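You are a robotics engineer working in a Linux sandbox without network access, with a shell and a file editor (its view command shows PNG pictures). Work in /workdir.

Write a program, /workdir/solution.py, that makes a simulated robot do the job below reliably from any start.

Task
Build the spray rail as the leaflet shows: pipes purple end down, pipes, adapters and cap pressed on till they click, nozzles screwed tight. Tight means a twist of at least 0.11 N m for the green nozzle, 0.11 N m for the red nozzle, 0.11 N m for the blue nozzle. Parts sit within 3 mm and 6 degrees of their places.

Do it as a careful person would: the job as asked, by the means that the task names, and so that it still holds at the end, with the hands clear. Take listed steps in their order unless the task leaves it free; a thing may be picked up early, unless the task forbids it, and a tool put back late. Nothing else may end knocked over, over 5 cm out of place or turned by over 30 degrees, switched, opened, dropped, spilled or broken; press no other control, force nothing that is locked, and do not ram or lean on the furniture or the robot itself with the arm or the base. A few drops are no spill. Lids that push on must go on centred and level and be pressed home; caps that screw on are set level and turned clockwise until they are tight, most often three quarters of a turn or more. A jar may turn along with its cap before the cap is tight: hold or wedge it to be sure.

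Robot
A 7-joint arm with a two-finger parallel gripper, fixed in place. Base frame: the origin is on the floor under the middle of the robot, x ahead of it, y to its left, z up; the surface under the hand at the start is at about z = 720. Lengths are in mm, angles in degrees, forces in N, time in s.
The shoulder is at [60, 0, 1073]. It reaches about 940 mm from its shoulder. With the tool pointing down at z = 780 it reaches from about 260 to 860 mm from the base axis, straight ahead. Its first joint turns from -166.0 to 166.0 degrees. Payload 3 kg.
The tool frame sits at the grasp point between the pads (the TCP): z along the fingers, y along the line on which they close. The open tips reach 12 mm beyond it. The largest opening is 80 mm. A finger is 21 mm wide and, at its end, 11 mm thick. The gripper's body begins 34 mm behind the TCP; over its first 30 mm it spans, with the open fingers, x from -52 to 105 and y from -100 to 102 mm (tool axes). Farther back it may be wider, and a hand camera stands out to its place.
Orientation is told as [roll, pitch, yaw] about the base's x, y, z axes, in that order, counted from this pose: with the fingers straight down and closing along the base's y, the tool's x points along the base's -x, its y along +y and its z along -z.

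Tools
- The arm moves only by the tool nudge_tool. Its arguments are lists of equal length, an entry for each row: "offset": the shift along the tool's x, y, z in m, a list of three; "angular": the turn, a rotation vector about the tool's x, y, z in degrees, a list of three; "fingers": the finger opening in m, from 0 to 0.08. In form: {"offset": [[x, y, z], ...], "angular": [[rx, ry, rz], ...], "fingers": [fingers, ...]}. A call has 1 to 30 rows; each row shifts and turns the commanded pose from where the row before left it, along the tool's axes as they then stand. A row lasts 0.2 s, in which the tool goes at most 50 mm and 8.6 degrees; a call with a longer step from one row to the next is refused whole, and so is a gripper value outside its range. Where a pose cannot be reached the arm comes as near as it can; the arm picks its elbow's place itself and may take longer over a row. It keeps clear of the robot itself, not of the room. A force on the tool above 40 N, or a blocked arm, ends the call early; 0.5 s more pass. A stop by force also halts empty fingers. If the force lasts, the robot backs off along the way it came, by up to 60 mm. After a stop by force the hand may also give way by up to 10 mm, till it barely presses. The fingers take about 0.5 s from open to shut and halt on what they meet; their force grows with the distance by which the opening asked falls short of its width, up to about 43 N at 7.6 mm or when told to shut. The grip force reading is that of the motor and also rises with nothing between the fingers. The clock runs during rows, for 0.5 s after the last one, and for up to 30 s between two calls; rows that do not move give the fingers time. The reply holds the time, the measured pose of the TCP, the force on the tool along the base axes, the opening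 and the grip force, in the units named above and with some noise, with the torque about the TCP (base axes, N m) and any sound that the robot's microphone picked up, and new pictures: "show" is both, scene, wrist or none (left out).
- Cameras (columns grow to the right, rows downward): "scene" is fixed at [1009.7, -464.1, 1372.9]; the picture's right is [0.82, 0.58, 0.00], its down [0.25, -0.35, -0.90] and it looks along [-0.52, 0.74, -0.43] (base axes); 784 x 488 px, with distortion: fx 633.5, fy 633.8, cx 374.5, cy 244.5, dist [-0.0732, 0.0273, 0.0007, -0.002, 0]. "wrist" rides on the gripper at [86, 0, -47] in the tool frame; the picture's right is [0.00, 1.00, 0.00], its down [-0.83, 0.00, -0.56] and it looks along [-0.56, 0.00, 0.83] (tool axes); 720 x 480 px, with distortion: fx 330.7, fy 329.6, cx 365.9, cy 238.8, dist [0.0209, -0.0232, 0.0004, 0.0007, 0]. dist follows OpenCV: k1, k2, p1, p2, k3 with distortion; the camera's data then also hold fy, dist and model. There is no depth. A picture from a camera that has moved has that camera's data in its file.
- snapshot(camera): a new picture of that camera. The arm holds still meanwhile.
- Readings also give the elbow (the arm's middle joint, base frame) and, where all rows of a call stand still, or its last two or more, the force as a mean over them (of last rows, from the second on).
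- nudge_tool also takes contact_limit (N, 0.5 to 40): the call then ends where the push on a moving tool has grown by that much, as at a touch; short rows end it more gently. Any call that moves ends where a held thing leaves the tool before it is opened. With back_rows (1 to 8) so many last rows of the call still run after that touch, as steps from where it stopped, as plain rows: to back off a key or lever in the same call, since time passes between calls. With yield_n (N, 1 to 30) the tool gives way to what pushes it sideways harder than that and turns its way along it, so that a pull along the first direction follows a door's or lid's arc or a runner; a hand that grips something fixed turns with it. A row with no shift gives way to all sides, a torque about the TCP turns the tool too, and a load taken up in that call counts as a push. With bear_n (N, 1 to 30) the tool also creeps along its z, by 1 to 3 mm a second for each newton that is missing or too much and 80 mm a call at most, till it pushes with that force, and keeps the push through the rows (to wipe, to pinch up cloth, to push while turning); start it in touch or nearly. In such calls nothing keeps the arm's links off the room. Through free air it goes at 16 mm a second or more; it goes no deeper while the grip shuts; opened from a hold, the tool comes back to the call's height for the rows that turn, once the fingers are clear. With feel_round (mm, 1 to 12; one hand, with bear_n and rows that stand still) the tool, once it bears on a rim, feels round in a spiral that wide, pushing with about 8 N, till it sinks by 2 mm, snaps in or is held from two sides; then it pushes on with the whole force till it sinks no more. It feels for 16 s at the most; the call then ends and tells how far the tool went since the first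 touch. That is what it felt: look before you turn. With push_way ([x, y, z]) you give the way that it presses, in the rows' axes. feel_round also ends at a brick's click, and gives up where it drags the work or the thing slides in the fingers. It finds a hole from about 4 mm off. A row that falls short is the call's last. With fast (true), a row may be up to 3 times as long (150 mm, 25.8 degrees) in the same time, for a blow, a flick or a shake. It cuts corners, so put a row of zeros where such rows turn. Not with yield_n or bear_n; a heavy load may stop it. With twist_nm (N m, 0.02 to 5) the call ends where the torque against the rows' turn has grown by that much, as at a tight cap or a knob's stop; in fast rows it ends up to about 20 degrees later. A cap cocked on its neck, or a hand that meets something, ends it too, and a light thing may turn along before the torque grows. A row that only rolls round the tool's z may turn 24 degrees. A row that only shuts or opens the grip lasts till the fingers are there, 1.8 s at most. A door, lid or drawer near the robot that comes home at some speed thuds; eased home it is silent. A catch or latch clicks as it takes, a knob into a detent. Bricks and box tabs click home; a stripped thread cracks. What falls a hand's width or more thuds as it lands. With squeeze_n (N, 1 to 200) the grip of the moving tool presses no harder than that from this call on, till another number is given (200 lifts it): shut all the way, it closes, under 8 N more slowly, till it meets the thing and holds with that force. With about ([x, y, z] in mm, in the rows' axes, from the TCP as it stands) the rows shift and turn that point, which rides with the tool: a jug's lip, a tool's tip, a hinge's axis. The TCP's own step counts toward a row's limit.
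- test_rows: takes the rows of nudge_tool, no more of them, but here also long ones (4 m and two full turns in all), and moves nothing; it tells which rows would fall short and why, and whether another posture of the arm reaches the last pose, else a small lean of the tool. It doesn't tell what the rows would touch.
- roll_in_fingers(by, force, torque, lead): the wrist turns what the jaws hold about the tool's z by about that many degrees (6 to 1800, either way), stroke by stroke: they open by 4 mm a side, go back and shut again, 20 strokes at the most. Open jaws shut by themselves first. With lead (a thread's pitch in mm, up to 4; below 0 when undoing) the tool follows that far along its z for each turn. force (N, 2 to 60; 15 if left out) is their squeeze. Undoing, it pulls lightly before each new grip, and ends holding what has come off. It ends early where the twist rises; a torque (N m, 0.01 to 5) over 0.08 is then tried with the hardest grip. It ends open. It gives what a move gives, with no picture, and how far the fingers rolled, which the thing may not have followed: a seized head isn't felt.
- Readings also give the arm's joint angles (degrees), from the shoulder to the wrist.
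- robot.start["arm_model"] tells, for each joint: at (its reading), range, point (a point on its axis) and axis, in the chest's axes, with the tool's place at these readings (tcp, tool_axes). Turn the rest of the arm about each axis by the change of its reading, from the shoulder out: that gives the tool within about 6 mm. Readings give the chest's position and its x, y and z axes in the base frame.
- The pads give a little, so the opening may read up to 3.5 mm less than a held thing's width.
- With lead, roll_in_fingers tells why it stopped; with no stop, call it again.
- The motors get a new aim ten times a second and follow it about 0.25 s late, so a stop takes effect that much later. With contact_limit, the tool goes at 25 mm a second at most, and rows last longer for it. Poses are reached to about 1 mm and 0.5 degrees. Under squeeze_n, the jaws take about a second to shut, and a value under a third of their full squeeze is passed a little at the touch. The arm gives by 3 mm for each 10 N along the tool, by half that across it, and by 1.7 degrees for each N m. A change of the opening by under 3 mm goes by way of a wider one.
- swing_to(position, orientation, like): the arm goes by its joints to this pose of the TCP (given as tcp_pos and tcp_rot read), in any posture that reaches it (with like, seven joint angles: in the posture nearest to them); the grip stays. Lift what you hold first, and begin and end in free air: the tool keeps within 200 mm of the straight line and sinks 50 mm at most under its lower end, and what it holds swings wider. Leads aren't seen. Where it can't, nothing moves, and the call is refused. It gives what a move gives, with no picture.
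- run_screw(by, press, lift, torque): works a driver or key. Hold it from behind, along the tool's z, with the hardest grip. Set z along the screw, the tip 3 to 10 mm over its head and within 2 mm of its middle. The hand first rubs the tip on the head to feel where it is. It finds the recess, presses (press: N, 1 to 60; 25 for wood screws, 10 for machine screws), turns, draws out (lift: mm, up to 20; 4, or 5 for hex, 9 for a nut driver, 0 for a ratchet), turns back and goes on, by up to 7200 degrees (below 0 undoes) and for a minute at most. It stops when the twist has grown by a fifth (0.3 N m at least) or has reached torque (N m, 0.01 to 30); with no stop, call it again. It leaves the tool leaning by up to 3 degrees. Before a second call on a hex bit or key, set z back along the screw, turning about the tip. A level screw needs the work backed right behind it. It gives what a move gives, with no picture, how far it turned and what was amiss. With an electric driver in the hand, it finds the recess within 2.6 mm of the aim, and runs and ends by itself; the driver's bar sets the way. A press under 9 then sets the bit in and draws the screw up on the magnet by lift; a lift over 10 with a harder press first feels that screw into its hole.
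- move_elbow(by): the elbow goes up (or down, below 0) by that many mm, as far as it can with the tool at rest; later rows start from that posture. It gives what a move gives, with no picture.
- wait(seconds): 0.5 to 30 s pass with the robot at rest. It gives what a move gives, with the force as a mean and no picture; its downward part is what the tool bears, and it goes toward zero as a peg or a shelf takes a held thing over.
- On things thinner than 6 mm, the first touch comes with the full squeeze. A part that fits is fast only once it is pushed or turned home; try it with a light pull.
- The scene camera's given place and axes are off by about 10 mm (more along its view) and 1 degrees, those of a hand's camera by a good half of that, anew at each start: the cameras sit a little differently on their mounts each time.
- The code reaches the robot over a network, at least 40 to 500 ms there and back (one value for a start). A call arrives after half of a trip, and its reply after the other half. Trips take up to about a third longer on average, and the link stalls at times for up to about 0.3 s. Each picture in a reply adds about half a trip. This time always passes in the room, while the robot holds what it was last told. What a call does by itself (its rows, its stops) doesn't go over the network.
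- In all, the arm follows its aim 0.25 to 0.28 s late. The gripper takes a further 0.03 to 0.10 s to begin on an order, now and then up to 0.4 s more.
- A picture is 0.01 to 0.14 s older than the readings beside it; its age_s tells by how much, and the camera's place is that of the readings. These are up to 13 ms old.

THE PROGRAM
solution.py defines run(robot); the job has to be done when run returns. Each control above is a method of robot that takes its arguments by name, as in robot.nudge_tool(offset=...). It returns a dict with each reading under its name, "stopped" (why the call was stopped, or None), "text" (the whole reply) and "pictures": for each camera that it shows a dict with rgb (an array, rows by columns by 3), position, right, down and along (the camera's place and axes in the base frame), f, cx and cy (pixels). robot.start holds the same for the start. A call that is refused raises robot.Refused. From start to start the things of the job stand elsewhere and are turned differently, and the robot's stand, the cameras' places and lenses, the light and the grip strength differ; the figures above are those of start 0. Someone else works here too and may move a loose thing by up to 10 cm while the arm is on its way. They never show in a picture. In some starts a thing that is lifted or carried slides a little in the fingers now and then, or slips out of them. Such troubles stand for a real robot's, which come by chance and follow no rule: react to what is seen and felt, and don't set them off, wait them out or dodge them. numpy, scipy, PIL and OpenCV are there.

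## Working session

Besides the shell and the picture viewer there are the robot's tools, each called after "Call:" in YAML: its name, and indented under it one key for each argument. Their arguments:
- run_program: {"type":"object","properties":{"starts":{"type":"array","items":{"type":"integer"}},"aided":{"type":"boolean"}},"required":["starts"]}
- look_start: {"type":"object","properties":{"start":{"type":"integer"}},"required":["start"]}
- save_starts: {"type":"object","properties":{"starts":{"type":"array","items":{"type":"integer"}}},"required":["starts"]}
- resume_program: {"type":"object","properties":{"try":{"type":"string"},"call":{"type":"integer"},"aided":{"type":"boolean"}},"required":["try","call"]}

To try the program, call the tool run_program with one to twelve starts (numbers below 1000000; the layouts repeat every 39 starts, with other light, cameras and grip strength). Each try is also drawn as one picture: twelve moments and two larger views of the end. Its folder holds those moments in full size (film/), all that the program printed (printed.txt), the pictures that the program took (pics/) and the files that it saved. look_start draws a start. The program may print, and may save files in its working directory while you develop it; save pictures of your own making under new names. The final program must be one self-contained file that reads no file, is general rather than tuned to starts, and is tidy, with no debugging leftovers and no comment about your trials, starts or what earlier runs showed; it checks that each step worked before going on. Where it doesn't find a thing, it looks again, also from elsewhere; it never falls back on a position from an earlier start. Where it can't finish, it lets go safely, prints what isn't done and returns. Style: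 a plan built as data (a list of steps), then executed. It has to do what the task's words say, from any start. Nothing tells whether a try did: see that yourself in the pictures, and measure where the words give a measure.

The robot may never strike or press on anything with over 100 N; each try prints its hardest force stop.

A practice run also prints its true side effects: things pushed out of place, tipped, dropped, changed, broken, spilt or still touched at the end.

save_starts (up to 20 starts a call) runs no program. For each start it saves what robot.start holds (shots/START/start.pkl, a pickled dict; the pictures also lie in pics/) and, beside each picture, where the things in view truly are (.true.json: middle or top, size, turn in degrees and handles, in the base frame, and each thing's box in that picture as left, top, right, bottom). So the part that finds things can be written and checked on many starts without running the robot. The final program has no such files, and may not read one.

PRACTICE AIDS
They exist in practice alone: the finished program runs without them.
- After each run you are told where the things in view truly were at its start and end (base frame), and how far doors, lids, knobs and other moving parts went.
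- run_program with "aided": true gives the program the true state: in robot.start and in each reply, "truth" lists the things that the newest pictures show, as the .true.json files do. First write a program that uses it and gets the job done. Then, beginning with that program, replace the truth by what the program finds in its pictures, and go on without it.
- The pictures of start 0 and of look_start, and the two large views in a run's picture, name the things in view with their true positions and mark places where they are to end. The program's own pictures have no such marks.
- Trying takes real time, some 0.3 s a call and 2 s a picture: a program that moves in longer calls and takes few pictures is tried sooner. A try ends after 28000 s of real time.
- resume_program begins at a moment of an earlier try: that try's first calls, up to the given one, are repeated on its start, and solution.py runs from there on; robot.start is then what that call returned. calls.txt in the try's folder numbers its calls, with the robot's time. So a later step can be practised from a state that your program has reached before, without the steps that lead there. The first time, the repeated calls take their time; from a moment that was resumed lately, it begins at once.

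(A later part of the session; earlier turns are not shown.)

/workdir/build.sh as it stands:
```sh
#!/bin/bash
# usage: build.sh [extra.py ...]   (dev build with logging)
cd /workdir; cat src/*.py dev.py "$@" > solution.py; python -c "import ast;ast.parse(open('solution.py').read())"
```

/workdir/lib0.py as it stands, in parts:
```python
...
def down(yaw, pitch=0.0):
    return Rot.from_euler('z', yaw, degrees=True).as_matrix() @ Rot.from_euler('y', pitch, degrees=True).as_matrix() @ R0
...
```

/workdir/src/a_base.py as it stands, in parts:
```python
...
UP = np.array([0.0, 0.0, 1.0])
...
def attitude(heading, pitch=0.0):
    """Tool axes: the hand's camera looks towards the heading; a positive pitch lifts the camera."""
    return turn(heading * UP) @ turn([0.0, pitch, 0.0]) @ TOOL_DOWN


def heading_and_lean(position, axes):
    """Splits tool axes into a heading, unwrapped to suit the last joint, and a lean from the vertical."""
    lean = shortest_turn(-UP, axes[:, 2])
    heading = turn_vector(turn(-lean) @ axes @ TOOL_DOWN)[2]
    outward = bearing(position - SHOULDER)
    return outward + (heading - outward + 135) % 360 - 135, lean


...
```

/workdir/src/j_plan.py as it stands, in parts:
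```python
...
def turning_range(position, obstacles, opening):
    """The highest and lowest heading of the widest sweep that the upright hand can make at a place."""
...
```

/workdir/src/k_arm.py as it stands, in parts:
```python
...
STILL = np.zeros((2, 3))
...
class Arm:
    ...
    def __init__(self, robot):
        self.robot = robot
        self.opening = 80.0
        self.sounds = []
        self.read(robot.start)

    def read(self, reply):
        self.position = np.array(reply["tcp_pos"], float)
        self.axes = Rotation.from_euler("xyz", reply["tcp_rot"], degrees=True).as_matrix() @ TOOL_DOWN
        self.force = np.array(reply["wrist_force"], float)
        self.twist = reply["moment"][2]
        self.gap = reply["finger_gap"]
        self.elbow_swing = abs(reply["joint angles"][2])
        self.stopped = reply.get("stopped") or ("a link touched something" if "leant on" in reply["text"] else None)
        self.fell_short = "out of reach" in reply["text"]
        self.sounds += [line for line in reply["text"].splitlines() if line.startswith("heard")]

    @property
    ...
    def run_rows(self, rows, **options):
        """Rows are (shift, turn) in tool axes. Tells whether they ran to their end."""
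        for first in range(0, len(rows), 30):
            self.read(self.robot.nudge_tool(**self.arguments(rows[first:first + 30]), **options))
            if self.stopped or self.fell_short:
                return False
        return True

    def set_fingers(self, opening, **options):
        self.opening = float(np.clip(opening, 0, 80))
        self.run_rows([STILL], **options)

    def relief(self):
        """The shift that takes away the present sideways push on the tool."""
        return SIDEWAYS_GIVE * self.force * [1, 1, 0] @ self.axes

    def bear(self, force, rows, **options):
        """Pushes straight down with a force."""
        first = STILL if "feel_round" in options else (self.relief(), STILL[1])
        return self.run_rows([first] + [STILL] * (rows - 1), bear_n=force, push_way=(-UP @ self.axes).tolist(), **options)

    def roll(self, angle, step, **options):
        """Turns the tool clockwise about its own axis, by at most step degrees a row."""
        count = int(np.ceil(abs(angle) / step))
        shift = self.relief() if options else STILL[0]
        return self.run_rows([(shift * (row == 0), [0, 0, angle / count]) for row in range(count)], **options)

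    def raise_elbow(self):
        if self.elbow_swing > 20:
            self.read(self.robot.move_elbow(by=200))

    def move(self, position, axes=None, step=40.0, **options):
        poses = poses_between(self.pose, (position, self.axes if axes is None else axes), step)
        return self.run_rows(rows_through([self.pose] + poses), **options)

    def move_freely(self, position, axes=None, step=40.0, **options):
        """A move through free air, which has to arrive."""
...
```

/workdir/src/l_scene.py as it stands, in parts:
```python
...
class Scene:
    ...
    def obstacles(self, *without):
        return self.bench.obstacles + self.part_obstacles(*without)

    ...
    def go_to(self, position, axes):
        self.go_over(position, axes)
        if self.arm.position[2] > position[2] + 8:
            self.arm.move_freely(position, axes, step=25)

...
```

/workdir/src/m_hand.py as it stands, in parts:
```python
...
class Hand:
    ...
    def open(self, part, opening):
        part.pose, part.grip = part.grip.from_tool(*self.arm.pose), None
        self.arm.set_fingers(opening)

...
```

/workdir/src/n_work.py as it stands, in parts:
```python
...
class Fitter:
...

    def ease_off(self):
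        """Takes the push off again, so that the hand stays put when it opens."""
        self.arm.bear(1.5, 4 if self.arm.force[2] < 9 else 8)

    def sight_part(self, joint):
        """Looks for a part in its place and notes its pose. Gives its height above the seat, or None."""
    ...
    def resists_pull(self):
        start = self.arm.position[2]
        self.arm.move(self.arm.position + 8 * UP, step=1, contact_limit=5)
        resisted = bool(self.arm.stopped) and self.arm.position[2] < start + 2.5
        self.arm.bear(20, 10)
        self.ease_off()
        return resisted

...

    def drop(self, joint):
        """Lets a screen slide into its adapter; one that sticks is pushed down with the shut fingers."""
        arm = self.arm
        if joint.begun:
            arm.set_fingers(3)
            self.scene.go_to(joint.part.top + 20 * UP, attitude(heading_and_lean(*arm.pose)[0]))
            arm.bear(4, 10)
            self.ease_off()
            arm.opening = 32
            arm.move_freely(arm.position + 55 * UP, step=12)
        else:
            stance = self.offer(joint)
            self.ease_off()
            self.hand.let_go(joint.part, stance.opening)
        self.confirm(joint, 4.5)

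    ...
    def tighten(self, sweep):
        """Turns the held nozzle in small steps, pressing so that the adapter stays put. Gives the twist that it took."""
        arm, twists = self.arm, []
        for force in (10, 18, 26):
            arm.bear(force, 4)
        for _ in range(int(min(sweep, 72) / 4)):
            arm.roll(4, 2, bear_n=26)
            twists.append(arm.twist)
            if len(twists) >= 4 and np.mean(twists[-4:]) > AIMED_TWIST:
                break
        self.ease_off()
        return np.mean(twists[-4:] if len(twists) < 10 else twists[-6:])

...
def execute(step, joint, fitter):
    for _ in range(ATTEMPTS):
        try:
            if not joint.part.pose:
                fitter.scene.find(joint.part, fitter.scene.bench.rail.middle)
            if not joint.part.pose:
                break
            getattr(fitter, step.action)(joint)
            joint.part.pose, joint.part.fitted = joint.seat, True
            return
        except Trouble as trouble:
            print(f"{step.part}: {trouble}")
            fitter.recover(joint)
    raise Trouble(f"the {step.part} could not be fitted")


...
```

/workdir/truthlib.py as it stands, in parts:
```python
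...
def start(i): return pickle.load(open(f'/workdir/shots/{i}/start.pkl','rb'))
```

```bash
cd /workdir && cat src/l_scene.py src/h_parts.py dev.py; cat sl
```

```text
# ---------------------------------------------------------------- keeping track of the bench

# Camera places for a survey: u, v, height over the table, heading from the rail's v, tilt from straight down.
SURVEY = [(-230, -290, 330, 0, 20), (-270, -30, 350, -70, 15), (-20, -120, 340, -50, 0), (0, -340, 300, 0, 45),
          (230, -290, 330, 10, 20), (280, -50, 350, 80, 15), (150, 80, 350, 160, 15), (-150, 80, 350, 160, 15),
          (-60, -120, 350, 90, 30), (0, -130, 280, 0, 30)]
LOOKING_Z = 970.0


def raised(position, axes, z):
    """A pose lifted to a height, or as near to it as the arm reaches."""
    while z > position[2] and reach_margin(at_height(position, z), axes) < 0:
        z -= 5
    return at_height(position, max(z, position[2])), axes


class Scene:
    """What is known of the bench and of each part, the looking that keeps it true, and the ways across it."""

    def __init__(self, arm, parts):
        self.arm, self.parts = arm, parts
        self.calibration = None
        self.bench = None

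    @property
    def load(self):
        return next((part for part in self.parts if part.grip), None)

    def missing(self):
        return [part for part in self.parts if not part.pose and not part.grip]

    def loose(self):
        return [part for part in self.parts if part.pose and not part.fitted]

    def part_obstacles(self, *without):
        return [thing for part in self.parts if part.pose and part not in without for thing in part.obstacles()]

    def obstacles(self, *without):
        return self.bench.obstacles + self.part_obstacles(*without)

    def matcher(self, views, *without):
        return Matcher(views, self.bench.rail_body + self.part_obstacles(*without))

    def is_open_way(self, poses):
        """Whether the hand and its load pass everything, and stay above all that may be moved meanwhile."""
        tallest = max([RAIL_BOARD_Z + 60] + [RAIL_BOARD_Z + part.shape.height for part in self.parts if not part.fitted])
        obstacles, load = self.obstacles() + [slab(self.bench.rail, 2000, 2000, tallest - 8)], self.load
        for position, axes in poses:
            if room(position, axes, obstacles, self.arm.opening or 35) < 12:
                return False
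            if load:
                core = load.grip.from_tool(position, axes).at(np.linspace(0, load.shape.height, 6)[:, None])
                if min(thing.distance(core).min() for thing in obstacles) < load.shape.radius + 8:
                    return False
        return True

    def go_over(self, position, axes):
        """Rises as far as needed and crosses to above a pose."""
        for z in np.arange(800, 1200, 15):
            start, end = raised(*self.arm.pose, z), raised(position, axes, z)
            if self.is_open_way([start] + poses_between(start, end, 25)):
                break
        else:
            raise Trouble("there is no open way across the bench")
        if start[0][2] > self.arm.position[2] + 1:
            self.arm.move_freely(*start, step=30)
        self.arm.move_freely(*end)
        self.arm.raise_elbow()

    def go_to(self, position, axes):
        self.go_over(position, axes)
        if self.arm.position[2] > position[2] + 8:
            self.arm.move_freely(position, axes, step=25)

    def look(self):
        view = self.arm.picture()
        return view.correct(*self.calibration) if self.calibration else view

    def look_from(self, camera, heading, tilt):
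        """A wrist picture from as near to a viewpoint high over the work as the arm reaches."""
        outward = bearing(camera - SHOULDER)
        heading = outward + np.clip((heading - outward + 135) % 360 - 135, -90, 180)
        easy = at_height(SHOULDER + 480 * level(outward), camera[2])
        for share in np.linspace(0, 1, 21):
            position, axes = camera_pose(camera + share * (easy - camera), heading, tilt)
            position[2] = max(position[2], LOOKING_Z)
            if reach_margin(position, axes) > 5 and (not self.bench or room(position, axes, self.obstacles()) > 15):
                break
        (self.go_to if self.bench else self.arm.move_freely)(position, axes)
        return self.look()

    def survey_views(self, rail, shift=0.0):
        return [self.look_from(rail.point(u + shift, v, TABLE_Z + height), rail.angle + 90 + heading, tilt)
                for u, v, height, heading, tilt in SURVEY]

    def find_rail_roughly(self):
        """Looks where the fixed camera shows the rail, and failing that all round."""
        _, rail = find_rail([View(self.arm.robot.start["pictures"]["scene"])])
        viewpoints = [(rail.point(0, -60, TABLE_Z + 350), rail.angle + 90)] if rail else []
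        viewpoints += [(at_height(480 * level(angle), TABLE_Z + 350), angle) for angle in (60, 30, 0, -30, -60)]
        finds = []
        for camera, heading in viewpoints:
            finds.append(find_rail([self.look_from(camera, heading, 15)]))
            if finds[-1][0] > 0.75:
                break
        _, rail = max(finds, key=lambda find: find[0])
        if not rail:
            raise Trouble("the rail is nowhere in view")
        return rail

    def measure_bench(self, rough):
        """Calibrates the hand's camera and measures the bench, in pictures from round the rail. Gives the pictures."""
        self.calibration = None
        views = self.survey_views(rough)
        matches = Matches(views)
        self.calibration = (matches.mount_error(), np.median([view.cast for view in views], 0))
        views = [view.correct(*self.calibration) for view in views]
        _, rail = find_rail(views)
        if rail and np.linalg.norm(rail.middle - rough.middle) > 60:
            views += self.survey_views(rail)
        self.bench = Bench(views, rail or rough, matches.points(self.calibration[0]))
        return views

    def survey(self):
        """Measures the bench and finds the parts, looking again from other places if need be."""
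        rough = self.find_rail_roughly()
        try:
            views = self.measure_bench(rough)
        except Trouble as trouble:
            print(f"Looking again: {trouble}")
            views = self.measure_bench(Frame(rough.point(50, -30), rough.angle + 8))
        self.search(views)
        if self.missing():
            self.search(self.survey_views(self.bench.rail, 70))

    def search(self, views):
        search(views, self.bench, self.missing(), self.part_obstacles())
        twins = [part for part in self.loose() if part.paint == "charcoal"]
        if len(twins) == 2 and twins[0].lightness > twins[1].lightness:
            twins[0].pose, twins[1].pose = twins[1].pose, twins[0].pose
            twins[0].lightness, twins[1].lightness = twins[1].lightness, twins[0].lightness

    def find(self, part, near):
        """Looks for a part from three sides of where it was last, and then all over the bench."""
        part.pose = part.grip = None
        self.arm.opening = 80
        outward = bearing(near - SHOULDER)
        self.search([self.look_from(at_height(near, TABLE_Z + 330) - 110 * level(heading), heading, 12)
                     for heading in outward + np.array([-80, 40, 160])])
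        for shift in (0, 70):
            if not part.pose:
                self.search(self.survey_views(self.bench.rail, shift))

    def check(self):
        """Takes a picture and follows the loose parts that it shows well. Tells whether all were still there."""
        view, gone = self.look(), []
        for part in self.loose():
            matcher = self.matcher([view], part)
            if any(seen.share > 0.7 and seen.scale > 0.8 for seen in matcher.sightings(part.shape, part.pose)):
                pose = matcher.fit(part.shape, part.pose, rest_freedoms(part.pose, 3))
                score = matcher.likeness(part.shape, pose)
                if score < 0.14:
                    gone.append((part, part.pose.at(part.shape.height / 2)))
                elif score > LIKELY and np.linalg.norm(view.position - pose.foot) < 260:
                    part.pose = pose
        for part, _ in gone:
            part.pose = None
        for part, place in gone:
            if not part.pose:
                self.find(part, place)
        return not gone

    def free_spots(self, near):
        """Places on the table with room all round and in easy reach, the best first."""
        (left, right), (front, _) = self.bench.limits
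        places = self.bench.rail.grid((left + 100, right - 100), (front + 70, 60), 20, TABLE_Z).reshape(-1, 3)
        things = [thing for thing in self.obstacles() if thing.top > TABLE_Z + 1]
        space = np.min([thing.distance(places + z * UP) for thing in things for z in (5, 40)], 0)
        stretch = np.abs(np.linalg.norm((places - SHOULDER)[:, :2], axis=1) - 500)
        cost = np.maximum(130 - space, 0) + np.maximum(stretch - 90, 0) + 0.05 * np.linalg.norm(places - near, axis=1)
        spots = []
        for index in np.argsort(cost):
            if space[index] > 45 and all(np.linalg.norm(places[index] - spot) > 90 for spot in spots):
                spots.append(places[index])
        return spots[:3]


# ---------------------------------------------------------------- finding the parts

@dataclass(eq=False)
class Part:
    """A loose part has a pose once it is found, and a grip instead while it is held."""
    name: str
    shape: Shape
    paint: str
    pose: Pose = None
    grip: Pose = None
    fitted: bool = False
    lightness: float = None

    def obstacles(self):
        if self.shape.kind == "adapter":
            return [cylinder(self.pose, 16.5, 26), cylinder(self.pose, 9, self.shape.height)]
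        return [cylinder(self.pose, self.shape.radius + 0.3, self.shape.height)]

    @property
    def top(self):
        return self.pose.at(self.shape.height)


PAINTED_HEIGHT = 12.0
SURE, LIKELY = 0.33, 0.2


def spots(views, bench, paint, z):
    """Where the views agree on a patch of this paint at this height, the clearest first."""
    step = 2.5
    grid = bench.rail.grid(*bench.limits, step, z)
    stricter = {"white": -0.3, "charcoal": 0.3, "dark": 0.3}.get(paint, 0)
    share = seen_as(views, grid, lambda colours: paint_match(colours + stricter, paint)).astype(np.float32)
    contrast = cv2.GaussianBlur(share, (0, 0), 4 / step) - 0.6 * cv2.GaussianBlur(share, (0, 0), 20 / step)
    peaks = (contrast == cv2.dilate(contrast, np.ones((9, 9)))) & (contrast > 0.08)
    places = grid[peaks][np.argsort(-contrast[peaks])]
    free = np.min([thing.distance(places * [1, 1, 0] + 761 * UP) for thing in bench.walls + bench.manifold], 0) > 3
    return places[free]


def rest_freedoms(pose, size):
    """How a part that stands or lies on a level floor can be out of place."""
    return freedoms(size * np.eye(3)[:2], [] if abs(pose.axis[2]) > 0.9 else [min(size, 8) * UP])


def guesses(matcher, bench, part, posture, taken):
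    """Rough poses for a part that stands (1), lies (0) or stands on its head (-1)."""
    shape = part.shape
    marks = [(PAINTED_HEIGHT, part.paint)] + [(shape.height, "dark")] * (shape.kind == "adapter" and posture == 1)
    axes = [posture * UP] if posture else [level(angle) for angle in range(0, 360, 15)]
    for height, paint in marks:
        rise = {1: height, 0: shape.radius, -1: shape.height - height}[posture]
        places = spots(matcher.views, bench, paint, TABLE_Z + rise + 2)
        for spot in [spot for spot in places if all(thing.distance(spot) > 1 for thing in taken)][:8]:
            poses = [Pose(at_height(spot, floor + rise) - height * axis, axis)
                     for floor in bench.floors_near(spot) for axis in axes]
            best = Matcher([sighting.view for sighting in matcher.sightings(shape, poses[0], 3)])
            suits = [max([s.colour_match() for s in best.sightings(shape, pose)], default=0) for pose in poses]
            yield from (pose for pose, suit in zip(poses, suits) if suit > max(0.12, 0.7 * max(suits)))


def share_out(finds, wanted):
    """Gives each part its best find, the surest first, with no two in one place."""
    chosen = {}
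    for score, shape, pose in sorted(finds, key=lambda find: -find[0]):
        core = pose.at(np.linspace(4, shape.height - 4, 6)[:, None])
        free = all(cylinder(other, part.shape.radius, part.shape.height).distance(core).min() > 3
                   for part, (_, other) in chosen.items())
        takers = [part for part in wanted if part.shape is shape and part not in chosen]
        if free and takers and score > LIKELY:
            chosen[takers[0]] = (score, pose)
    return chosen


def search(views, bench, wanted, taken):
    """Looks for parts in some views, and gives a pose to those that it finds."""
    matcher, finds, chosen = Matcher(views, bench.rail_body + taken), [], {}
    for posture in (1, -1, 0):
        sure = [part for part, (score, _) in chosen.items() if score > SURE and (posture == 0 or part.shape.kind == "pipe")]
        known = taken + [cylinder(chosen[part][1], part.shape.radius, part.shape.height) for part in sure]
        for shape, part in {part.shape: part for part in wanted if part not in sure}.items():
            for guess in guesses(matcher, bench, part, posture, known):
                pose = matcher.fit(shape, guess, rest_freedoms(guess, shape.radius + 5), 2 + (posture == 0))
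                finds.append((matcher.likeness(shape, pose) * (1 if posture == 1 else 0.9), shape, pose))
        chosen = share_out(finds, wanted)
    for part, (_, pose) in chosen.items():
        part.pose = matcher.fit(part.shape, pose, rest_freedoms(pose, 1.5))
        colours, faces = map(np.concatenate, zip(*[s.colours() for s in matcher.sightings(part.shape, part.pose)]))
        part.lightness = np.percentile(colours[faces < 4].mean(1), 20)
    return {part: score for part, (score, _) in chosen.items()}




import builtins, pickle, sys, time, traceback
def log(*a): builtins.print(*a, file=open('log.txt','a'))
def print(*a): builtins.print(*a); log('##', *a)
def _who(n=3):
    f=sys._getframe(2); names=[]
    while f and len(names)<n:
        if f.f_code.co_name not in ('run_rows','_rd','move','f','<genexpr>','<listcomp>'): names.append(f.f_code.co_name)
        f=f.f_back
    return '<'.join(names)
_read = Arm.read
def _rd(self, r):
    _read(self, r)
    extra = [l[:130].replace('the force on the tool changed by as much as was asked; the commanded pose now lies on the row\'s line, as far along as the tool go','CONTACT') for l in r['text'].split('\n') if not l.startswith(('t:','tcp_','wrist_f','moment','finger_','joint','elbow','chest','mean'))]
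    log('c%d t%.1f' % (getattr(self.robot,'calls',0), r['t']), _who(), r['tcp_pos'], r['tcp_rot'], 'F', r['wrist_force'], 'Mz', r['moment'][2], 'gap', r['finger_gap'], 'J', [round(j) for j in r.get('joint angles',r.get('joint_angles',[]))], extra if extra else '')
    return r
Arm.read = _rd
SPY=[None]
class Spy:
    def __init__(s, robot): s.r=robot; s.n=0; s.calls=0; s.last=robot.start; s.truth=robot.start.get('truth'); SPY[0]=s
    def __getattr__(s, k):
        v=getattr(s.r,k)
        if k in ('nudge_tool','wait','test_rows','move_elbow'):
            def f(**kw):
                s.calls+=1; r=v(**kw)
                if k!='test_rows': s.last=r
                elif 'every row is in reach' not in r['text']: log('   test_rows:', r['text'][:260].replace('\n',' '))
                return r
            return f
        return v
    def snapshot(s, camera):
        r=s.r.snapshot(camera=camera); s.n+=1; s.calls+=1; s.truth=r.get('truth')
        p=dict(r['pictures'][camera]); p['rgb']=cv2.imencode('.png',p['rgb'])[1]
        sc=SCENE[0]
        state={q.name:(q.pose and (q.pose.foot,q.pose.axis),q.grip and (q.grip.foot,q.grip.axis),q.fitted) for q in sc.parts} if sc else None
        pickle.dump(dict(pic=p,truth=r.get('truth'),state=state,who=_who(4),cal=sc and sc.calibration,**{k:s.last[k] for k in ('tcp_pos','tcp_rot','finger_gap','t')}),open(f'v{s.n:03d}.pkl','wb')); log('   snap',s.n)
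        return r
SCENE=[None]
def r1(x): return np.round(x,1).tolist()
def true_of(name, near):
    key='screen' if 'screen' in name else name
    c=[t for t in (SPY[0].truth or []) if key in t['name'] and 'board' not in t['name']]
    if not c: return ''
    t=min(c,key=lambda t:np.linalg.norm(np.array(t['centre'])-near)); return 'TRUE %s tilt %s err %s'%(t['centre'],t['tilt'],r1(near-t['centre']))
def wrap(cls,name,after):
    old=getattr(cls,name)
    def f(self,*a,**k):
        t=time.process_time(); r=old(self,*a,**k); after(self,r,time.process_time()-t,*a,**k); return r
    setattr(cls,name,f)
def _init(self,r,t,*a): SCENE[0]=self
wrap(Scene,'__init__',_init)
def _searched(self,r,t,views):
    log('   SEARCH cpu %.0f'%t,'missing',[p.name for p in self.missing()])
    for p in self.loose(): log('      ',p.name,r1(p.pose.at(p.shape.height/2)),'tilt %.0f'%p.pose.tilt,'light %.2f'%(p.lightness or 0))
wrap(Scene,'search',_searched)
def _surveyed(self,r,t):
    b=self.bench; log('   BENCH',r1(b.rail.middle),r1(b.rail.angle),r1(b.limits),r1(b.sockets[:,:2]),np.round(self.calibration[0],2))
    pickle.dump({**b.__dict__,'rail':(b.rail.middle,b.rail.angle),**{k:[(o.middle,o.axes,o.half,o.radius) for o in v] for k,v in b.__dict__.items() if isinstance(v,list)}},open('bench.pk','wb'))
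wrap(Scene,'survey',_surveyed)
def _like(self,r,t,shape,pose):
    w=_who(2)
    if any(k in w for k in ('check','hover','sight_mate','sight_part')) and 'search' not in w: LIKES.append('%s %.2f'%(shape.kind[:3],r))
LIKES=[]
wrap(Matcher,'likeness',_like)
def likes():
    s=' '.join(LIKES); LIKES.clear(); return s
wrap(Scene,'check',lambda self,r,t: log('   CHECK',r,likes()))
def _plan(self,c,t,part,*a,**k):
    log('   PLAN',part.name,'cpu %.1f'%t, c and 'cost %.1f grip %s slant %.0f easing %.0f pick h%.0f lean %.0f open %.0f place h%.0f lean %.0f open %.0f'%(c.cost,r1(c.grip.foot),angle_between(c.grip.axis,-UP),c.easing,heading_and_lean(c.pick.position,c.pick.axes)[0],lean_of(c.pick.axes),c.pick.opening,heading_and_lean(c.place.position,c.place.axes)[0],lean_of(c.place.axes),c.place.opening))
wrap(Hand,'plan',_plan)
def _shut(self,r,t,part):
    if 'grip_nozzle' not in _who(3): log('   GRIP',part.name,r1(part.grip.foot),r1(100*part.grip.axis),true_of(part.name,part.grip.from_tool(*self.arm.pose).at(part.shape.height/2)))
wrap(Hand,'shut_on',_shut)
def _hov(self,r,t,part,*a):
    log('   HELD',part.name,r1(part.grip.foot),r1(100*part.grip.axis),likes(),true_of(part.name,part.grip.from_tool(*self.arm.pose).at(part.shape.height/2)))
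wrap(Hand,'hover',_hov)
wrap(Fitter,'sight_mate',lambda self,r,t,j,v,p: log('   MATE',r1(j.seat.foot),'moved',r1((j.seat.foot-j.mate.pose.foot)[:2]),likes()))
wrap(Fitter,'sight_part',lambda self,r,t,j: log('   ABOVE',j.part.name,r and round(r,1),likes(),true_of(j.part.name,j.seat.at(j.part.shape.height/2))))
_execute=execute
def execute(step,joint,fitter):
    sc=fitter.scene; pz=lambda p: p and (p.foot,p.axis)
    if joint.part.fitted: return
    pickle.dump(dict(cal=sc.calibration,parts={p.name:(pz(p.pose),p.fitted,p.lightness) for p in sc.parts},opening=sc.arm.opening),open('state_%d.pk'%SPY[0].calls,'wb'))
    log('== STEP',step.part,'call',SPY[0].calls,'real',time.strftime('%H:%M:%S'))
    _execute(step,joint,fitter)
def restore(d,call):
    def survey(self):
        S=pickle.load(open(f'/workdir/runs/{d}/state_{call}.pk','rb')); B=pickle.load(open(f'/workdir/runs/{d}/bench.pk','rb'))
        self.calibration=S['cal']; self.arm.opening=S['opening']; SPY[0].calls=call
        b=self.bench=Bench.__new__(Bench)
        for k,v in B.items(): setattr(b,k,[Obstacle(*o) for o in v] if isinstance(v,list) else v)
        b.rail=Frame(*B['rail']); pickle.dump(B,open('bench.pk','wb'))
        for p in self.parts:
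            pose,p.fitted,p.lightness=S['parts'][p.name]; p.pose=pose and Pose(*pose)
    Scene.survey=survey
    Fitter.is_shut_in_later=lambda *a: False
_run=run
def run(robot):
    try: _run(Spy(robot))
    except Exception: log(traceback.format_exc()); raise
#!/bin/bash
# short log
grep -v "^c" /workdir/runs/$1/log.txt | grep -v "snap \|CHECK True\|^       " | cut -c1-${2:-210}
```

```bash
cd /workdir && cat x.py; grep -n "tighten\|ease_off" runs/023_start1/log.txt | cut -c1-200 | head -90
```

```text
restore('020_start1', 328)
_sv=Scene.survey
def _sv2(self):
    _sv(self)
    for p in self.parts:
        if p.name in ('third screen','red nozzle','flush cap'): p.fitted=True
Scene.survey=_sv2
_roll=Arm.roll
def roll(self,angle,step,**o):
    if o and SCENE[0].load.name=='green nozzle': o['yield_n']=2
    return _roll(self,angle,step,**o)
Arm.roll=roll
27:c349 t530.1 bear<ease_off<screw [445.5, 494.8, 912.7] [-0.3, -0.4, 99.7] F [-1.5, 3.0, 0.1] Mz 0.03 gap 23.8 J [31, 26, 23, 110, -13, 46, -39] 
79:c400 t608.4 bear<tighten<screw [445.4, 494.7, 905.9] [0.0, -0.2, -152.8] F [-2.7, -2.8, 10.6] Mz -0.05 gap 24.0 J [14, 32, 41, 108, -27, 50, -138] 
80:c401 t609.8 bear<tighten<screw [445.4, 494.9, 905.8] [0.1, 0.0, -152.8] F [-3.6, -4.9, 19.3] Mz -0.02 gap 24.0 J [15, 32, 41, 108, -28, 50, -138] 
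81:c402 t611.2 bear<tighten<screw [445.4, 494.9, 905.8] [0.0, 0.4, -152.8] F [-3.2, -3.5, 25.8] Mz 0.01 gap 24.0 J [15, 32, 41, 109, -28, 49, -137] 
82:c403 t612.2 roll<roll<tighten [445.4, 494.8, 905.8] [0.0, 0.4, -156.5] F [-0.7, -1.7, 26.1] Mz 0.1 gap 24.0 J [15, 32, 40, 109, -27, 49, -134] 
83:c404 t613.2 roll<roll<tighten [445.3, 494.8, 905.7] [-0.2, 0.6, -160.5] F [-1.6, -2.6, 26.0] Mz 0.26 gap 24.0 J [16, 32, 40, 109, -27, 48, -130] 
84:c405 t614.2 roll<roll<tighten [445.2, 494.7, 905.4] [-0.3, 0.7, -164.6] F [0.7, 0.5, 24.4] Mz 0.24 gap 24.0 J [16, 31, 39, 109, -26, 48, -126] 
85:c406 t615.2 roll<roll<tighten [445.2, 494.9, 905.1] [-0.2, 0.8, -168.5] F [0.8, 0.0, 24.2] Mz 0.19 gap 24.0 J [17, 31, 38, 109, -26, 48, -123] 
86:c407 t617.4 bear<ease_off<tighten [445.1, 494.7, 905.2] [-0.2, 0.5, -168.7] F [3.3, 5.8, 1.0] Mz 0.08 gap 24.0 J [17, 31, 38, 109, -26, 48, -123] 
121:c436 t657.3 bear<ease_off<screw [317.9, 623.0, 939.1] [0.1, -0.1, 110.0] F [0.6, 1.0, 1.1] Mz 0.05 gap 23.7 J [47, 32, 24, 96, -15, 55, -34] 
169:c483 t732.9 bear<tighten<screw [318.4, 623.0, 931.8] [-0.2, -0.2, -137.6] F [-0.5, -4.0, 10.1] Mz -0.02 gap 23.7 J [36, 37, 38, 96, -26, 57, -140] 
170:c484 t734.3 bear<tighten<screw [318.5, 623.1, 931.7] [-0.2, 0.0, -137.6] F [-2.3, -7.1, 18.5] Mz 0.03 gap 23.7 J [36, 37, 38, 96, -26, 56, -140] 
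171:c485 t735.7 bear<tighten<screw [318.5, 623.0, 931.7] [-0.3, 0.3, -137.6] F [-1.8, -5.9, 27.6] Mz 0.03 gap 23.7 J [36, 36, 38, 96, -26, 56, -140] 
172:c486 t736.7 roll<roll<tighten [318.4, 622.7, 931.7] [-0.3, 0.5, -141.4] F [0.3, -1.2, 25.7] Mz 0.11 gap 23.7 J [36, 36, 37, 96, -25, 56, -136] 
173:c487 t737.7 roll<roll<tighten [318.5, 622.6, 931.6] [-0.3, 0.5, -145.5] F [-0.1, -1.1, 25.2] Mz 0.14 gap 23.7 J [37, 36, 36, 96, -25, 55, -132] 
174:c488 t738.7 roll<roll<tighten [318.5, 622.5, 931.6] [-0.4, 0.5, -149.2] F [0.3, -0.9, 27.0] Mz 0.07 gap 23.7 J [37, 36, 36, 97, -24, 55, -129] 
175:c489 t739.7 roll<roll<tighten [318.7, 622.5, 931.6] [-0.4, 0.4, -153.3] F [-0.6, -1.1, 26.8] Mz 0.2 gap 23.7 J [38, 35, 35, 96, -24, 55, -125] 
176:c490 t740.7 roll<roll<tighten [318.6, 622.4, 931.6] [-0.3, 0.5, -157.1] F [0.2, -1.6, 26.4] Mz 0.14 gap 23.7 J [38, 35, 34, 97, -23, 55, -122] 
177:c491 t741.7 roll<roll<tighten [318.6, 622.4, 931.6] [-0.5, 0.4, -161.0] F [-0.1, 0.2, 26.2] Mz 0.17 gap 23.7 J [39, 35, 34, 97, -23, 55, -118] 
178:c492 t742.7 roll<roll<tighten [318.6, 622.3, 931.6] [-0.5, 0.4, -165.1] F [-0.8, 0.7, 26.1] Mz 0.18 gap 23.7 J [40, 35, 33, 97, -22, 55, -114] 
179:c493 t744.9 bear<ease_off<tighten [319.0, 622.1, 931.6] [-0.5, 0.3, -165.4] F [1.8, 7.1, 2.3] Mz 0.06 gap 23.7 J [39, 34, 33, 97, -22, 55, -114] 
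```

```bash
cd /workdir && grep -oh "heard[^']*" runs/*/log.txt | sort | uniq -c; grep -n -B3 -A3 "heard.*pop" runs/*/log.txt | cut -c1-230 | head -40
```

```text
      2 heard: pop
     35 heard: snap
runs/017_start0/log.txt-244-c243 t821.8 move_freely<settle<run [266.2, 688.0, 898.1] [0.0, 0.0, 174.9] F [-0.3, 0.0, -0.5] Mz -0.02 gap 20.2 
runs/017_start0/log.txt-245-c244 t822.8 move_freely<settle<run [265.6, 690.1, 896.9] [0.1, 0.0, 174.9] F [0.4, 0.0, 0.3] Mz 0.04 gap 20.2 
runs/017_start0/log.txt-246-c245 t828.6 run<<module><_run_code [266.3, 691.3, 823.7] [0.0, 0.0, 174.9] F [0.3, -0.7, 0.1] Mz 0.02 gap 20.2 
runs/017_start0/log.txt:247:c246 t830.2 move_freely<run<<module> [265.2, 692.1, 934.5] [0.1, 0.0, 174.9] F [0.3, 0.0, -0.4] Mz 0.0 gap 20.2 ['heard: pop']
runs/017_start0/log.txt-248-c247 t836.2 move_freely<run<<module> [292.2, 679.4, 935.1] [0.0, -0.2, -19.9] F [0.5, 0.4, 0.2] Mz 0.01 gap 20.2 
runs/017_start0/log.txt-249-c248 t837.8 move_freely<settle<run [290.8, 681.1, 898.3] [0.0, -0.2, -19.9] F [0.0, -0.1, -0.8] Mz 0.0 gap 20.2 
runs/017_start0/log.txt-250-c249 t838.9 move_freely<settle<run [291.1, 679.4, 896.8] [0.1, -0.2, -19.9] F [0.6, 0.4, -0.5] Mz 0.04 gap 20.2 
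--
runs/022_start1/log.txt-106-c596 t884.1 roll<_t2<screw [318.4, 623.3, 929.1] [-0.1, 0.1, -121.1] F [-2.0, -10.6, 30.1] Mz -0.03 gap 23.5 J [20, 51, 62, 94, -49, 66, -145] 
runs/022_start1/log.txt-107-c597 t884.9 roll<_t2<screw [318.4, 623.3, 929.1] [-0.1, 0.1, -119.1] F [-2.2, -11.5, 29.0] Mz -0.02 gap 23.5 J [19, 52, 62, 94, -49, 66, -147] 
runs/022_start1/log.txt-108-c598 t885.7 roll<_t2<screw [318.4, 623.3, 929.1] [-0.2, 0.1, -117.1] F [-1.7, -9.6, 29.1] Mz 0.01 gap 23.5 J [19, 52, 63, 94, -49, 66, -148] 
runs/022_start1/log.txt:109:c599 t886.5 roll<_t2<screw [318.4, 624.1, 929.0] [0.0, 0.3, -115.1] F [0.9, -3.1, 27.2] Mz -0.03 gap 23.5 J [19, 52, 63, 94, -50, 66, -150] ['heard: pop']
runs/022_start1/log.txt-110-c600 t888.7 bear<ease_off<_t2 [318.4, 623.1, 929.1] [0.0, -0.1, -115.0] F [-0.2, -0.3, 0.5] Mz 0.02 gap 23.5 J [19, 52, 63, 94, -49, 67, -151] ['heard: snap']
runs/022_start1/log.txt-111-c601 t890.9 bear<tighten<_t2 [318.3, 623.2, 929.0] [0.1, -0.1, -115.0] F [-1.5, -8.6, 25.4] Mz 0.03 gap 23.5 J [19, 52, 63, 93, -50, 67, -150] 
runs/022_start1/log.txt-112-c602 t891.9 roll<tighten<_t2 [318.4, 623.1, 929.0] [0.1, 0.1, -119.0] F [-1.1, -9.0, 24.8] Mz 0.01 gap 23.5 J [20, 51, 62, 94, -49, 66, -147] 
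```

```bash
cd /workdir && python - <<'E'
import re
p='src/k_arm.py'; s=open(p).read()
s=s.replace('''        self.sounds = []
        self.read(robot.start)
''','''        self.sounds = []
        self.came_apart = False
        self.read(robot.start)
''')
s=s.replace('''        self.sounds += [line for line in reply["text"].splitlines() if line.startswith("heard")]
''','''        for sound in (line for line in reply["text"].splitlines() if line.startswith("heard")):
            self.sounds.append(sound)
            if "pop" in sound or "snap" in sound:
                self.came_apart = sound.rfind("pop") > sound.rfind("snap")
''')
s=s.replace('''    def roll(self, angle, step, **options):
        """Turns the tool clockwise about its own axis, by at most step degrees a row."""
        count = int(np.ceil(abs(angle) / step))
        shift = self.relief() if options else STILL[0]
        return self.run_rows([(shift * (row == 0), [0, 0, angle / count]) for row in range(count)], **options)
''','''    def ramp_push(self, force):
        """Changes the downward push in steps, so that the arm's give does not load the work sideways."""
        for level_now in np.linspace(self.force[2], force, int(abs(force - self.force[2]) / 7) + 2)[1:]:
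            self.bear(float(np.clip(level_now, 1, 30)), 4)

    def ease_off(self):
        """Takes the push off again, so that the hand stays put when it opens."""
        self.ramp_push(1.5)

    def roll(self, angle, step, **options):
        """Turns the tool clockwise about its own axis, by at most step degrees a row. A pushing tool gives way sideways."""
        count, shift = int(np.ceil(abs(angle) / step)), STILL[0]
        if "bear_n" in options:
            shift, options["yield_n"] = self.relief(), 2
        return self.run_rows([(shift * (row == 0), [0, 0, angle / count]) for row in range(count)], **options)
''')
s=s.replace("if self.elbow_swing > 20:","if self.elbow_swing > 27:")
open(p,'w').write(s)
p='src/n_work.py'; s=open(p).read()
s=s.replace('''    def ease_off(self):
        """Takes the push off again, so that the hand stays put when it opens."""
        self.arm.bear(1.5, 4 if self.arm.force[2] < 9 else 8)

''','')
s=s.replace("self.ease_off()","arm.ease_off()")
s=s.replace('''        start = self.arm.position[2]
        self.arm.move(self.arm.position + 8 * UP, step=1, contact_limit=5)
        resisted = bool(self.arm.stopped) and self.arm.position[2] < start + 2.5
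        self.arm.bear(20, 10)
''','''        arm, start = self.arm, self.arm.position
        arm.move(start + 8 * UP, step=1, contact_limit=5)
        resisted = bool(arm.stopped) and arm.position[2] < start[2] + 2.5
        arm.bear(6, 10)
        arm.ramp_push(20)
''')
s=s.replace('''    def drop(self, joint):
        """Lets a screen slide into its adapter; one that sticks is pushed down with the shut fingers."""
        arm = self.arm
        if joint.begun:
            arm.set_fingers(3)
            self.scene.go_to(joint.part.top + 20 * UP, attitude(heading_and_lean(*arm.pose)[0]))
            arm.bear(4, 10)
            arm.ease_off()
            arm.opening = 32
            arm.move_freely(arm.position + 55 * UP, step=12)
        else:
''','''    def push_on_top(self, part, force):
        """Pushes on a part in its place with the shut fingers."""
        arm = self.arm
        arm.set_fingers(3)
        self.scene.go_to(part.top + 20 * UP, attitude(turning_range(part.top + 12 * UP, self.scene.obstacles(part), 3)[0] - 15))
        arm.bear(4, 10)
        arm.ramp_push(force)
        arm.ease_off()
        arm.move_freely(arm.position + 55 * UP, step=12)
        arm.set_fingers(32)

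    def drop(self, joint):
        """Lets a screen slide into its adapter; one that sticks is pushed down."""
        arm = self.arm
        if joint.begun:
            self.push_on_top(joint.part, 4)
        else:
''')
s=s.replace('''        for force in (10, 18, 26):
            arm.bear(force, 4)
''','''        arm.bear(7, 5)
        arm.ramp_push(26)
''')
s=s.replace('''            joint.part.pose, joint.part.fitted = joint.seat, True
            return
''','''            joint.part.pose, joint.part.fitted = joint.seat, True
            if fitter.arm.came_apart:
                fitter.push_on_top(joint.part, 28)
            return
''')
open(p,'w').write(s)
E
./build.sh; grep -n "ease_off" src/*.py
```

```text
src/k_arm.py:97:    def ease_off(self):
src/n_work.py:125:        arm.ease_off()
src/n_work.py:137:        arm.ease_off()
src/n_work.py:152:        arm.ease_off()
src/n_work.py:163:            arm.ease_off()
src/n_work.py:172:            arm.ease_off()
src/n_work.py:215:        arm.ease_off()
```

Call:
run_program:
  starts: [1,2,4]
  aided: true

```text
start 1: the program ran to its end; ended at 1172 s after 759 calls; force stops 0; side effects: none; picture: runs/024_start1/film.png
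truly, at the start (base frame, mm): yellow screen middle [609.0, 468.0, 733.0], turned -42.0 degrees; yellow screen middle [431.0, 171.0, 733.0], turned -36.0 degrees; yellow screen middle [524.0, 486.0, 733.0], turned 26.0 degrees; long riser middle [248.0, 672.0, 792.0], turned -57.0 degrees; short riser middle [138.0, 836.0, 757.0], turned -89.0 degrees; medium riser middle [112.0, 447.0, 770.0], turned -81.0 degrees; stub pipe middle [331.0, 459.0, 746.0], turned -136.0 degrees; black adapter middle [29.0, 627.0, 741.0], turned 8.0 degrees; purple adapter middle [396.0, 246.0, 741.0], turned -155.0 degrees; grey adapter middle [352.0, 712.0, 741.0], turned 101.0 degrees; green nozzle middle [488.0, 166.0, 731.0], turned 62.0 degrees; red nozzle middle [717.0, 476.0, 731.0], turned 152.0 degrees; blue nozzle middle [613.0, 231.0, 731.0], turned 137.0 degrees; flush cap middle [355.0, 293.0, 733.0], turned 2.0 degrees; screen board middle [559.0, 283.0, 729.0], turned -45.0 degrees; blue tape spool middle [760.0, 117.0, 728.0], turned -45.0 degrees
truly, at the end (base frame, mm): long riser middle [318.0, 622.0, 841.0], turned -57.0 degrees; short riser middle [382.0, 559.0, 816.0], turned 121.0 degrees; medium riser middle [445.0, 495.0, 828.0], turned -111.0 degrees; stub pipe middle [509.0, 431.0, 804.0], turned -115.0 degrees; black adapter middle [318.0, 622.0, 906.0], turned -41.0 degrees; purple adapter middle [382.0, 559.0, 856.0], turned -140.0 degrees; grey adapter middle [445.0, 495.0, 881.0], turned 154.0 degrees; green nozzle middle [318.0, 622.0, 928.0], turned 57.0 degrees; red nozzle middle [382.0, 559.0, 878.0], turned 141.0 degrees; blue nozzle middle [445.0, 495.0, 903.0], turned 138.0 degrees; flush cap middle [510.0, 432.0, 844.0], turned 178.0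 degrees
truly, parts that move: brown mailer left inner wall turns from 90 (shut) to 0 (open) degrees: 0 at the start, 0 to 0 on the way, 0 at the end
flush cap: it did not go in
flush cap: there is no place to put it down
flush cap: the hand has no room to take it
flush cap: the hand has no room to take it
flush cap: the hand has no room to take it
flush cap: the hand has no room to take it
flush cap: the hand has no room to take it
Stopped: the flush cap could not be fitted
Not done: flush cap

start 2: the program ran to its end; ended at 1057 s after 723 calls; force stops 0; side effects: none; picture: runs/024_start2/film.png
truly, at the start (base frame, mm): yellow screen middle [821.0, -45.0, 733.0], turned 131.0 degrees; yellow screen middle [502.0, -158.0, 733.0], turned 159.0 degrees; yellow screen middle [808.0, 3.0, 733.0], turned -93.0 degrees; long riser middle [730.0, 281.0, 792.0], turned -87.0 degrees; short riser middle [579.0, 206.0, 733.0], turned -172.0 degrees; medium riser middle [515.0, 383.0, 770.0], turned 164.0 degrees; stub pipe middle [815.0, 227.0, 746.0], turned -101.0 degrees; black adapter middle [538.0, -108.0, 741.0], turned 70.0 degrees; purple adapter middle [520.0, 153.0, 741.0], turned -10.0 degrees; grey adapter middle [470.0, -60.0, 741.0], turned 68.0 degrees; green nozzle middle [644.0, -89.0, 731.0], turned 59.0 degrees; red nozzle middle [573.0, -31.0, 731.0], turned 25.0 degrees; blue nozzle middle [622.0, 109.0, 731.0], turned 5.0 degrees; flush cap middle [593.0, -100.0, 733.0], turned -96.0 degrees; screen board middle [645.0, -295.0, 729.0], turned -90.0 degrees
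truly, at the end (base frame, mm): long riser middle [715.0, 115.0, 841.0], turned -108.0 degrees; short riser middle [715.0, 25.0, 816.0], turned -105.0 degrees; medium riser middle [715.0, -65.0, 828.0], turned 115.0 degrees; stub pipe middle [715.0, -155.0, 804.0], turned -42.0 degrees; black adapter middle [715.0, 115.0, 906.0], turned 118.0 degrees; purple adapter middle [715.0, 25.0, 856.0], turned -15.0 degrees; grey adapter middle [715.0, -65.0, 881.0], turned 58.0 degrees; green nozzle middle [715.0, 115.0, 928.0], turned 90.0 degrees; red nozzle middle [715.0, 25.0, 878.0], turned -7.0 degrees; blue nozzle middle [715.0, -65.0, 903.0], turned -3.0 degrees; flush cap middle [715.0, -155.0, 824.0], turned -56.0 degrees; screen board middle [645.0, -295.0, 729.0], turned -90.0 degrees; spray rail leaflet middle [979.0, 31.0, 853.0], turned -84.0 degrees
second screen: something has been moved
The spray rail is built.

start 4: the program ran to its end; ended at 1008 s after 653 calls; force stops 0; side effects: none; picture: runs/024_start4/film.png
truly, at the start (base frame, mm): yellow screen middle [418.0, 321.0, 733.0], turned 154.0 degrees; yellow screen middle [515.0, 423.0, 733.0], turned 144.0 degrees; yellow screen middle [478.0, 166.0, 741.0], turned -47.0 degrees; long riser middle [292.0, 734.0, 792.0], turned -39.0 degrees; short riser middle [177.0, 720.0, 757.0], turned 94.0 degrees; medium riser middle [269.0, 445.0, 770.0], turned 160.0 degrees; stub pipe middle [191.0, 489.0, 746.0], turned 117.0 degrees; black adapter middle [472.0, 563.0, 741.0], turned 149.0 degrees; purple adapter middle [228.0, 322.0, 741.0], turned -105.0 degrees; grey adapter middle [26.0, 528.0, 741.0], turned -75.0 degrees; green nozzle middle [364.0, 370.0,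 731.0], turned -75.0 degrees; red nozzle middle [288.0, 249.0, 731.0], turned 32.0 degrees; blue nozzle middle [373.0, 222.0, 731.0], turned -171.0 degrees; flush cap middle [685.0, 277.0, 733.0], turned 170.0 degrees; peg board middle [232.0, 660.0, 733.0], turned -39.0 degrees
truly, at the end (base frame, mm): long riser middle [283.0, 587.0, 841.0], turned -49.0 degrees; short riser middle [346.0, 523.0, 816.0], turned 65.0 degrees; medium riser middle [410.0, 460.0, 828.0], turned 160.0 degrees; stub pipe middle [474.0, 396.0, 804.0], turned 87.0 degrees; black adapter middle [283.0, 587.0, 906.0], turned -148.0 degrees; purple adapter middle [346.0, 523.0, 856.0], turned -109.0 degrees; grey adapter middle [410.0, 460.0, 881.0], turned -125.0 degrees; green nozzle middle [283.0, 587.0, 928.0], turned -47.0 degrees; red nozzle middle [346.0, 523.0, 878.0], turned 13.0 degrees; blue nozzle middle [410.0, 460.0, 903.0], turned 171.0 degrees; flush cap middle [474.0, 396.0, 824.0], turned -148.0 degrees; spray rail leaflet middle [584.0, 654.0, 853.0], turned -44.0 degrees; screen board middle [530.0, 227.0, 729.0], turned -56.0 degrees
truly, parts that move: brown mailer left inner wall turns from 90 (shut) to 0 (open) degrees: 0 at the start, 0 to 0 on the way, 0 at the end
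The spray rail is built.
```

```bash
cd /workdir; grep -n -A45 "== STEP flush cap" runs/024_start1/log.txt | cut -c1-230
```

```text
775:== STEP flush cap call 676 real 14:34:42
776-   PLAN flush cap cpu 0.0 None
777-   PLAN flush cap cpu 23.1 cost 109.5 grip [-8.0, 0.0, -5.8] slant 150 easing 10 pick h90 lean 30 open 49 place h135 lean 50 open 49
778-c685 t1002.3 move_freely<go_over<take [356.5, 286.6, 846.9] [0.0, -30.4, 90.4] F [-0.3, 0.4, -0.7] Mz 0.01 gap 36.9 J [-17, 10, 62, 153, 87, 13, -132] 
779-c686 t1003.2 raise_elbow<go_over<take [356.4, 286.6, 846.8] [0.0, -30.3, 90.4] F [1.3, 0.6, 0.3] Mz -0.01 gap 36.9 J [-17, 10, 62, 153, 87, 13, -132] ['out of reach, approached as far as the arm can: row 1']
780-c687 t1004.3 picture<look<check [356.5, 286.6, 846.8] [0.0, -30.3, 90.4] F [-0.1, -0.5, 0.5] Mz 0.01 gap 36.9 J [-17, 10, 62, 153, 87, 13, -132] 
781-   snap 75
782-   CHECK True cap 0.27
783-c689 t1006.3 move_freely<take<restage [352.6, 288.7, 792.7] [0.1, -29.7, 89.9] F [-0.1, -0.1, -0.1] Mz 0.04 gap 49.6 J [-6, 26, 50, 145, 109, 4, -160] 
784-c690 t1007.4 picture<look<check [352.8, 288.4, 792.7] [0.2, -29.6, 89.9] F [0.3, -0.1, 0.1] Mz 0.03 gap 49.6 J [-6, 26, 50, 145, 108, 4, -160] 
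785-   snap 76
786-   CHECK True cap 0.28
787-c692 t1010.1 move_freely<settle<close_in [354.7, 286.9, 759.9] [-0.2, -30.3, 90.1] F [-0.2, 1.3, 0.2] Mz -0.04 gap 49.6 J [2, 30, 39, 141, 119, 7, -174] 
788-c693 t1011.9 move_freely<settle<close_in [354.7, 287.8, 738.2] [0.2, -29.7, 89.9] F [0.1, 0.2, -0.2] Mz -0.01 gap 49.6 J [7, 33, 34, 138, 122, 8, -178] 
789-c694 t1012.9 set_fingers<shut_on<close_in [355.2, 287.1, 738.1] [0.2, -29.7, 89.9] F [-0.4, 1.3, 0.6] Mz 0.0 gap 32.5 J [7, 33, 34, 138, 122, 8, -178] 
790-   GRIP flush cap [-7.9, 0.0, -5.4] [49.5, -0.0, 86.9] TRUE [355.0, 293.0, 733.0] tilt 0 err [0.2, -1.7, 0.3]
791-c695 t1014.7 lift<restage<fetch [355.5, 287.6, 764.1] [0.2, -29.7, 89.9] F [-0.6, 0.0, -0.3] Mz 0.0 gap 32.5 J [1, 30, 41, 141, 117, 5, -171] 
792-c696 t1016.3 move_freely<go_over<go_to [354.4, 287.8, 845.7] [0.2, -29.7, 89.9] F [-0.2, -0.7, 0.3] Mz -0.05 gap 32.5 J [-22, 13, 68, 154, 85, 10, -130] 
793-c697 t1020.6 move_freely<go_over<go_to [278.5, 405.3, 844.0] [0.0, 49.8, 134.6] F [0.2, -0.3, -0.1] Mz 0.01 gap 32.1 J [123, 34, -47, 128, -21, 57, -44] 
794-c698 t1021.8 raise_elbow<go_over<go_to [278.9, 405.3, 843.8] [-0.3, 50.0, 134.5] F [0.5, -0.2, -0.3] Mz 0.04 gap 32.1 J [108, 28, -33, 127, -31, 61, -36] ['out of reach, approached as far as the arm can: row 1']
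795-c699 t1023.2 move_freely<go_to<hover [277.5, 407.2, 781.3] [-0.3, 50.2, 134.7] F [-0.8, -0.4, 0.1] Mz 0.03 gap 32.1 J [105, 37, -29, 125, -30, 55, -34] 
796-c700 t1024.5 picture<look<hover [277.6, 407.1, 781.5] [-0.3, 50.2, 134.8] F [-0.3, 0.2, 0.2] Mz 0.01 gap 32.1 J [105, 37, -29, 125, -30, 55, -34] 
797-   snap 77
798-   HELD flush cap [-9.4, -0.0, -4.5] [49.5, -0.0, 86.9] cap 0.34 cap 0.16 cap 0.15 cap 0.36 TRUE [280.0, 405.0, 774.0] tilt 80 err [0.2, -0.5, 0.8]
799-c702 t1026.0 move_freely<set_down<restage [278.0, 404.5, 762.1] [0.4, 50.0, 135.3] F [-0.5, -0.8, 0.2] Mz -0.01 gap 32.1 J [104, 40, -28, 124, -29, 53, -34] 
800-c703 t1028.6 set_down<restage<fetch [277.1, 406.7, 746.0] [0.4, 50.0, 135.3] F [-0.3, 0.5, 0.8] Mz -0.03 gap 32.1 J [103, 42, -27, 123, -29, 52, -33] ["stopped in row 10: the force on the tool changed by as much as was asked; 
801-c704 t1029.6 set_fingers<open<let_go [277.5, 406.0, 746.0] [-0.3, 50.2, 134.8] F [0.3, 0.4, -0.3] Mz -0.01 gap 49.1 J [104, 42, -27, 123, -29, 52, -32] 
802-c705 t1031.4 move_freely<let_go<set_down [277.4, 405.1, 800.7] [-0.3, 50.1, 134.8] F [0.2, -0.6, 0.1] Mz -0.05 gap 49.1 J [105, 34, -29, 126, -31, 57, -34] 
803-c706 t1032.5 picture<look<check [277.5, 405.1, 800.5] [-0.3, 50.2, 134.8] F [0.4, 0.5, -0.1] Mz 0.02 gap 49.1 J [105, 34, -29, 126, -31, 57, -34] 
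804-   snap 78
805-   CHECK True cap 0.29
806-   PLAN flush cap cpu 1.9 cost 98.3 grip [5.2, -0.0, 21.7] slant 40 easing 0 pick h-42 lean 51 open 49 place h90 lean 40 open 49
807-c714 t1036.1 move_freely<go_over<take [276.5, 404.9, 830.2] [-0.3, 50.1, 134.8] F [1.1, 0.3, 0.6] Mz -0.01 gap 49.1 J [106, 29, -30, 127, -32, 60, -35] 
808-c715 t1042.7 move_freely<go_over<take [283.1, 400.8, 852.8] [25.2, 24.9, -9.0] F [-0.6, -0.3, 0.3] Mz -0.01 gap 49.1 J [70, 10, -14, 145, 76, 35, 3] 
809-c716 t1044.5 move_freely<go_over<take [283.7, 400.1, 856.9] [15.4, 48.9, -35.5] F [0.3, -0.8, 0.1] Mz 0.0 gap 49.1 J [67, 13, -18, 144, 86, 52, 18] 
810-c717 t1045.6 picture<look<check [283.5, 400.3, 856.7] [15.4, 48.8, -35.4] F [-1.0, 0.1, -0.7] Mz -0.01 gap 49.1 J [67, 13, -18, 144, 86, 52, 18] 
811-   snap 79
812-   CHECK True cap 0.31
813-c719 t1047.5 move_freely<take<fetch [279.3, 394.1, 801.2] [14.9, 49.0, -33.8] F [0.0, 0.3, 0.6] Mz -0.03 gap 49.1 J [65, 22, -16, 141, 90, 55, 10] 
814-c720 t1048.6 picture<look<check [279.3, 394.1, 801.4] [14.8, 49.0, -33.9] F [0.3, 0.3, 0.6] Mz 0.02 gap 49.1 J [65, 22, -16, 141, 90, 55, 10] 
815-   snap 80
816-   CHECK True cap 0.31
817-c722 t1051.5 move_freely<settle<close_in [279.3, 395.7, 768.2] [15.8, 49.2, -33.1] F [-0.8, 0.5, 0.5] Mz 0.06 gap 49.1 J [65, 28, -17, 139, 94, 57, 5] 
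818-c723 t1053.2 move_freely<settle<close_in [278.8, 394.1, 746.8] [14.8, 49.0, -33.9] F [-0.6, -0.4, -1.0] Mz -0.02 gap 49.1 J [64, 32, -16, 137, 95, 57, 4] 
819-c724 t1054.8 set_fingers<shut_on<close_in [278.8, 393.9, 746.9] [14.7, 49.0, -33.9] F [-0.2, 1.0, -0.2] Mz 0.0 gap 32.1 J [64, 32, -16, 137, 95, 57, 4] 
820-   GRIP flush cap [4.9, 0.0, 22.4] [-64.3, -0.0, -76.5] TRUE [275.0, 401.0, 737.0] tilt 90 err [0.1, -0.9, -0.6]
```

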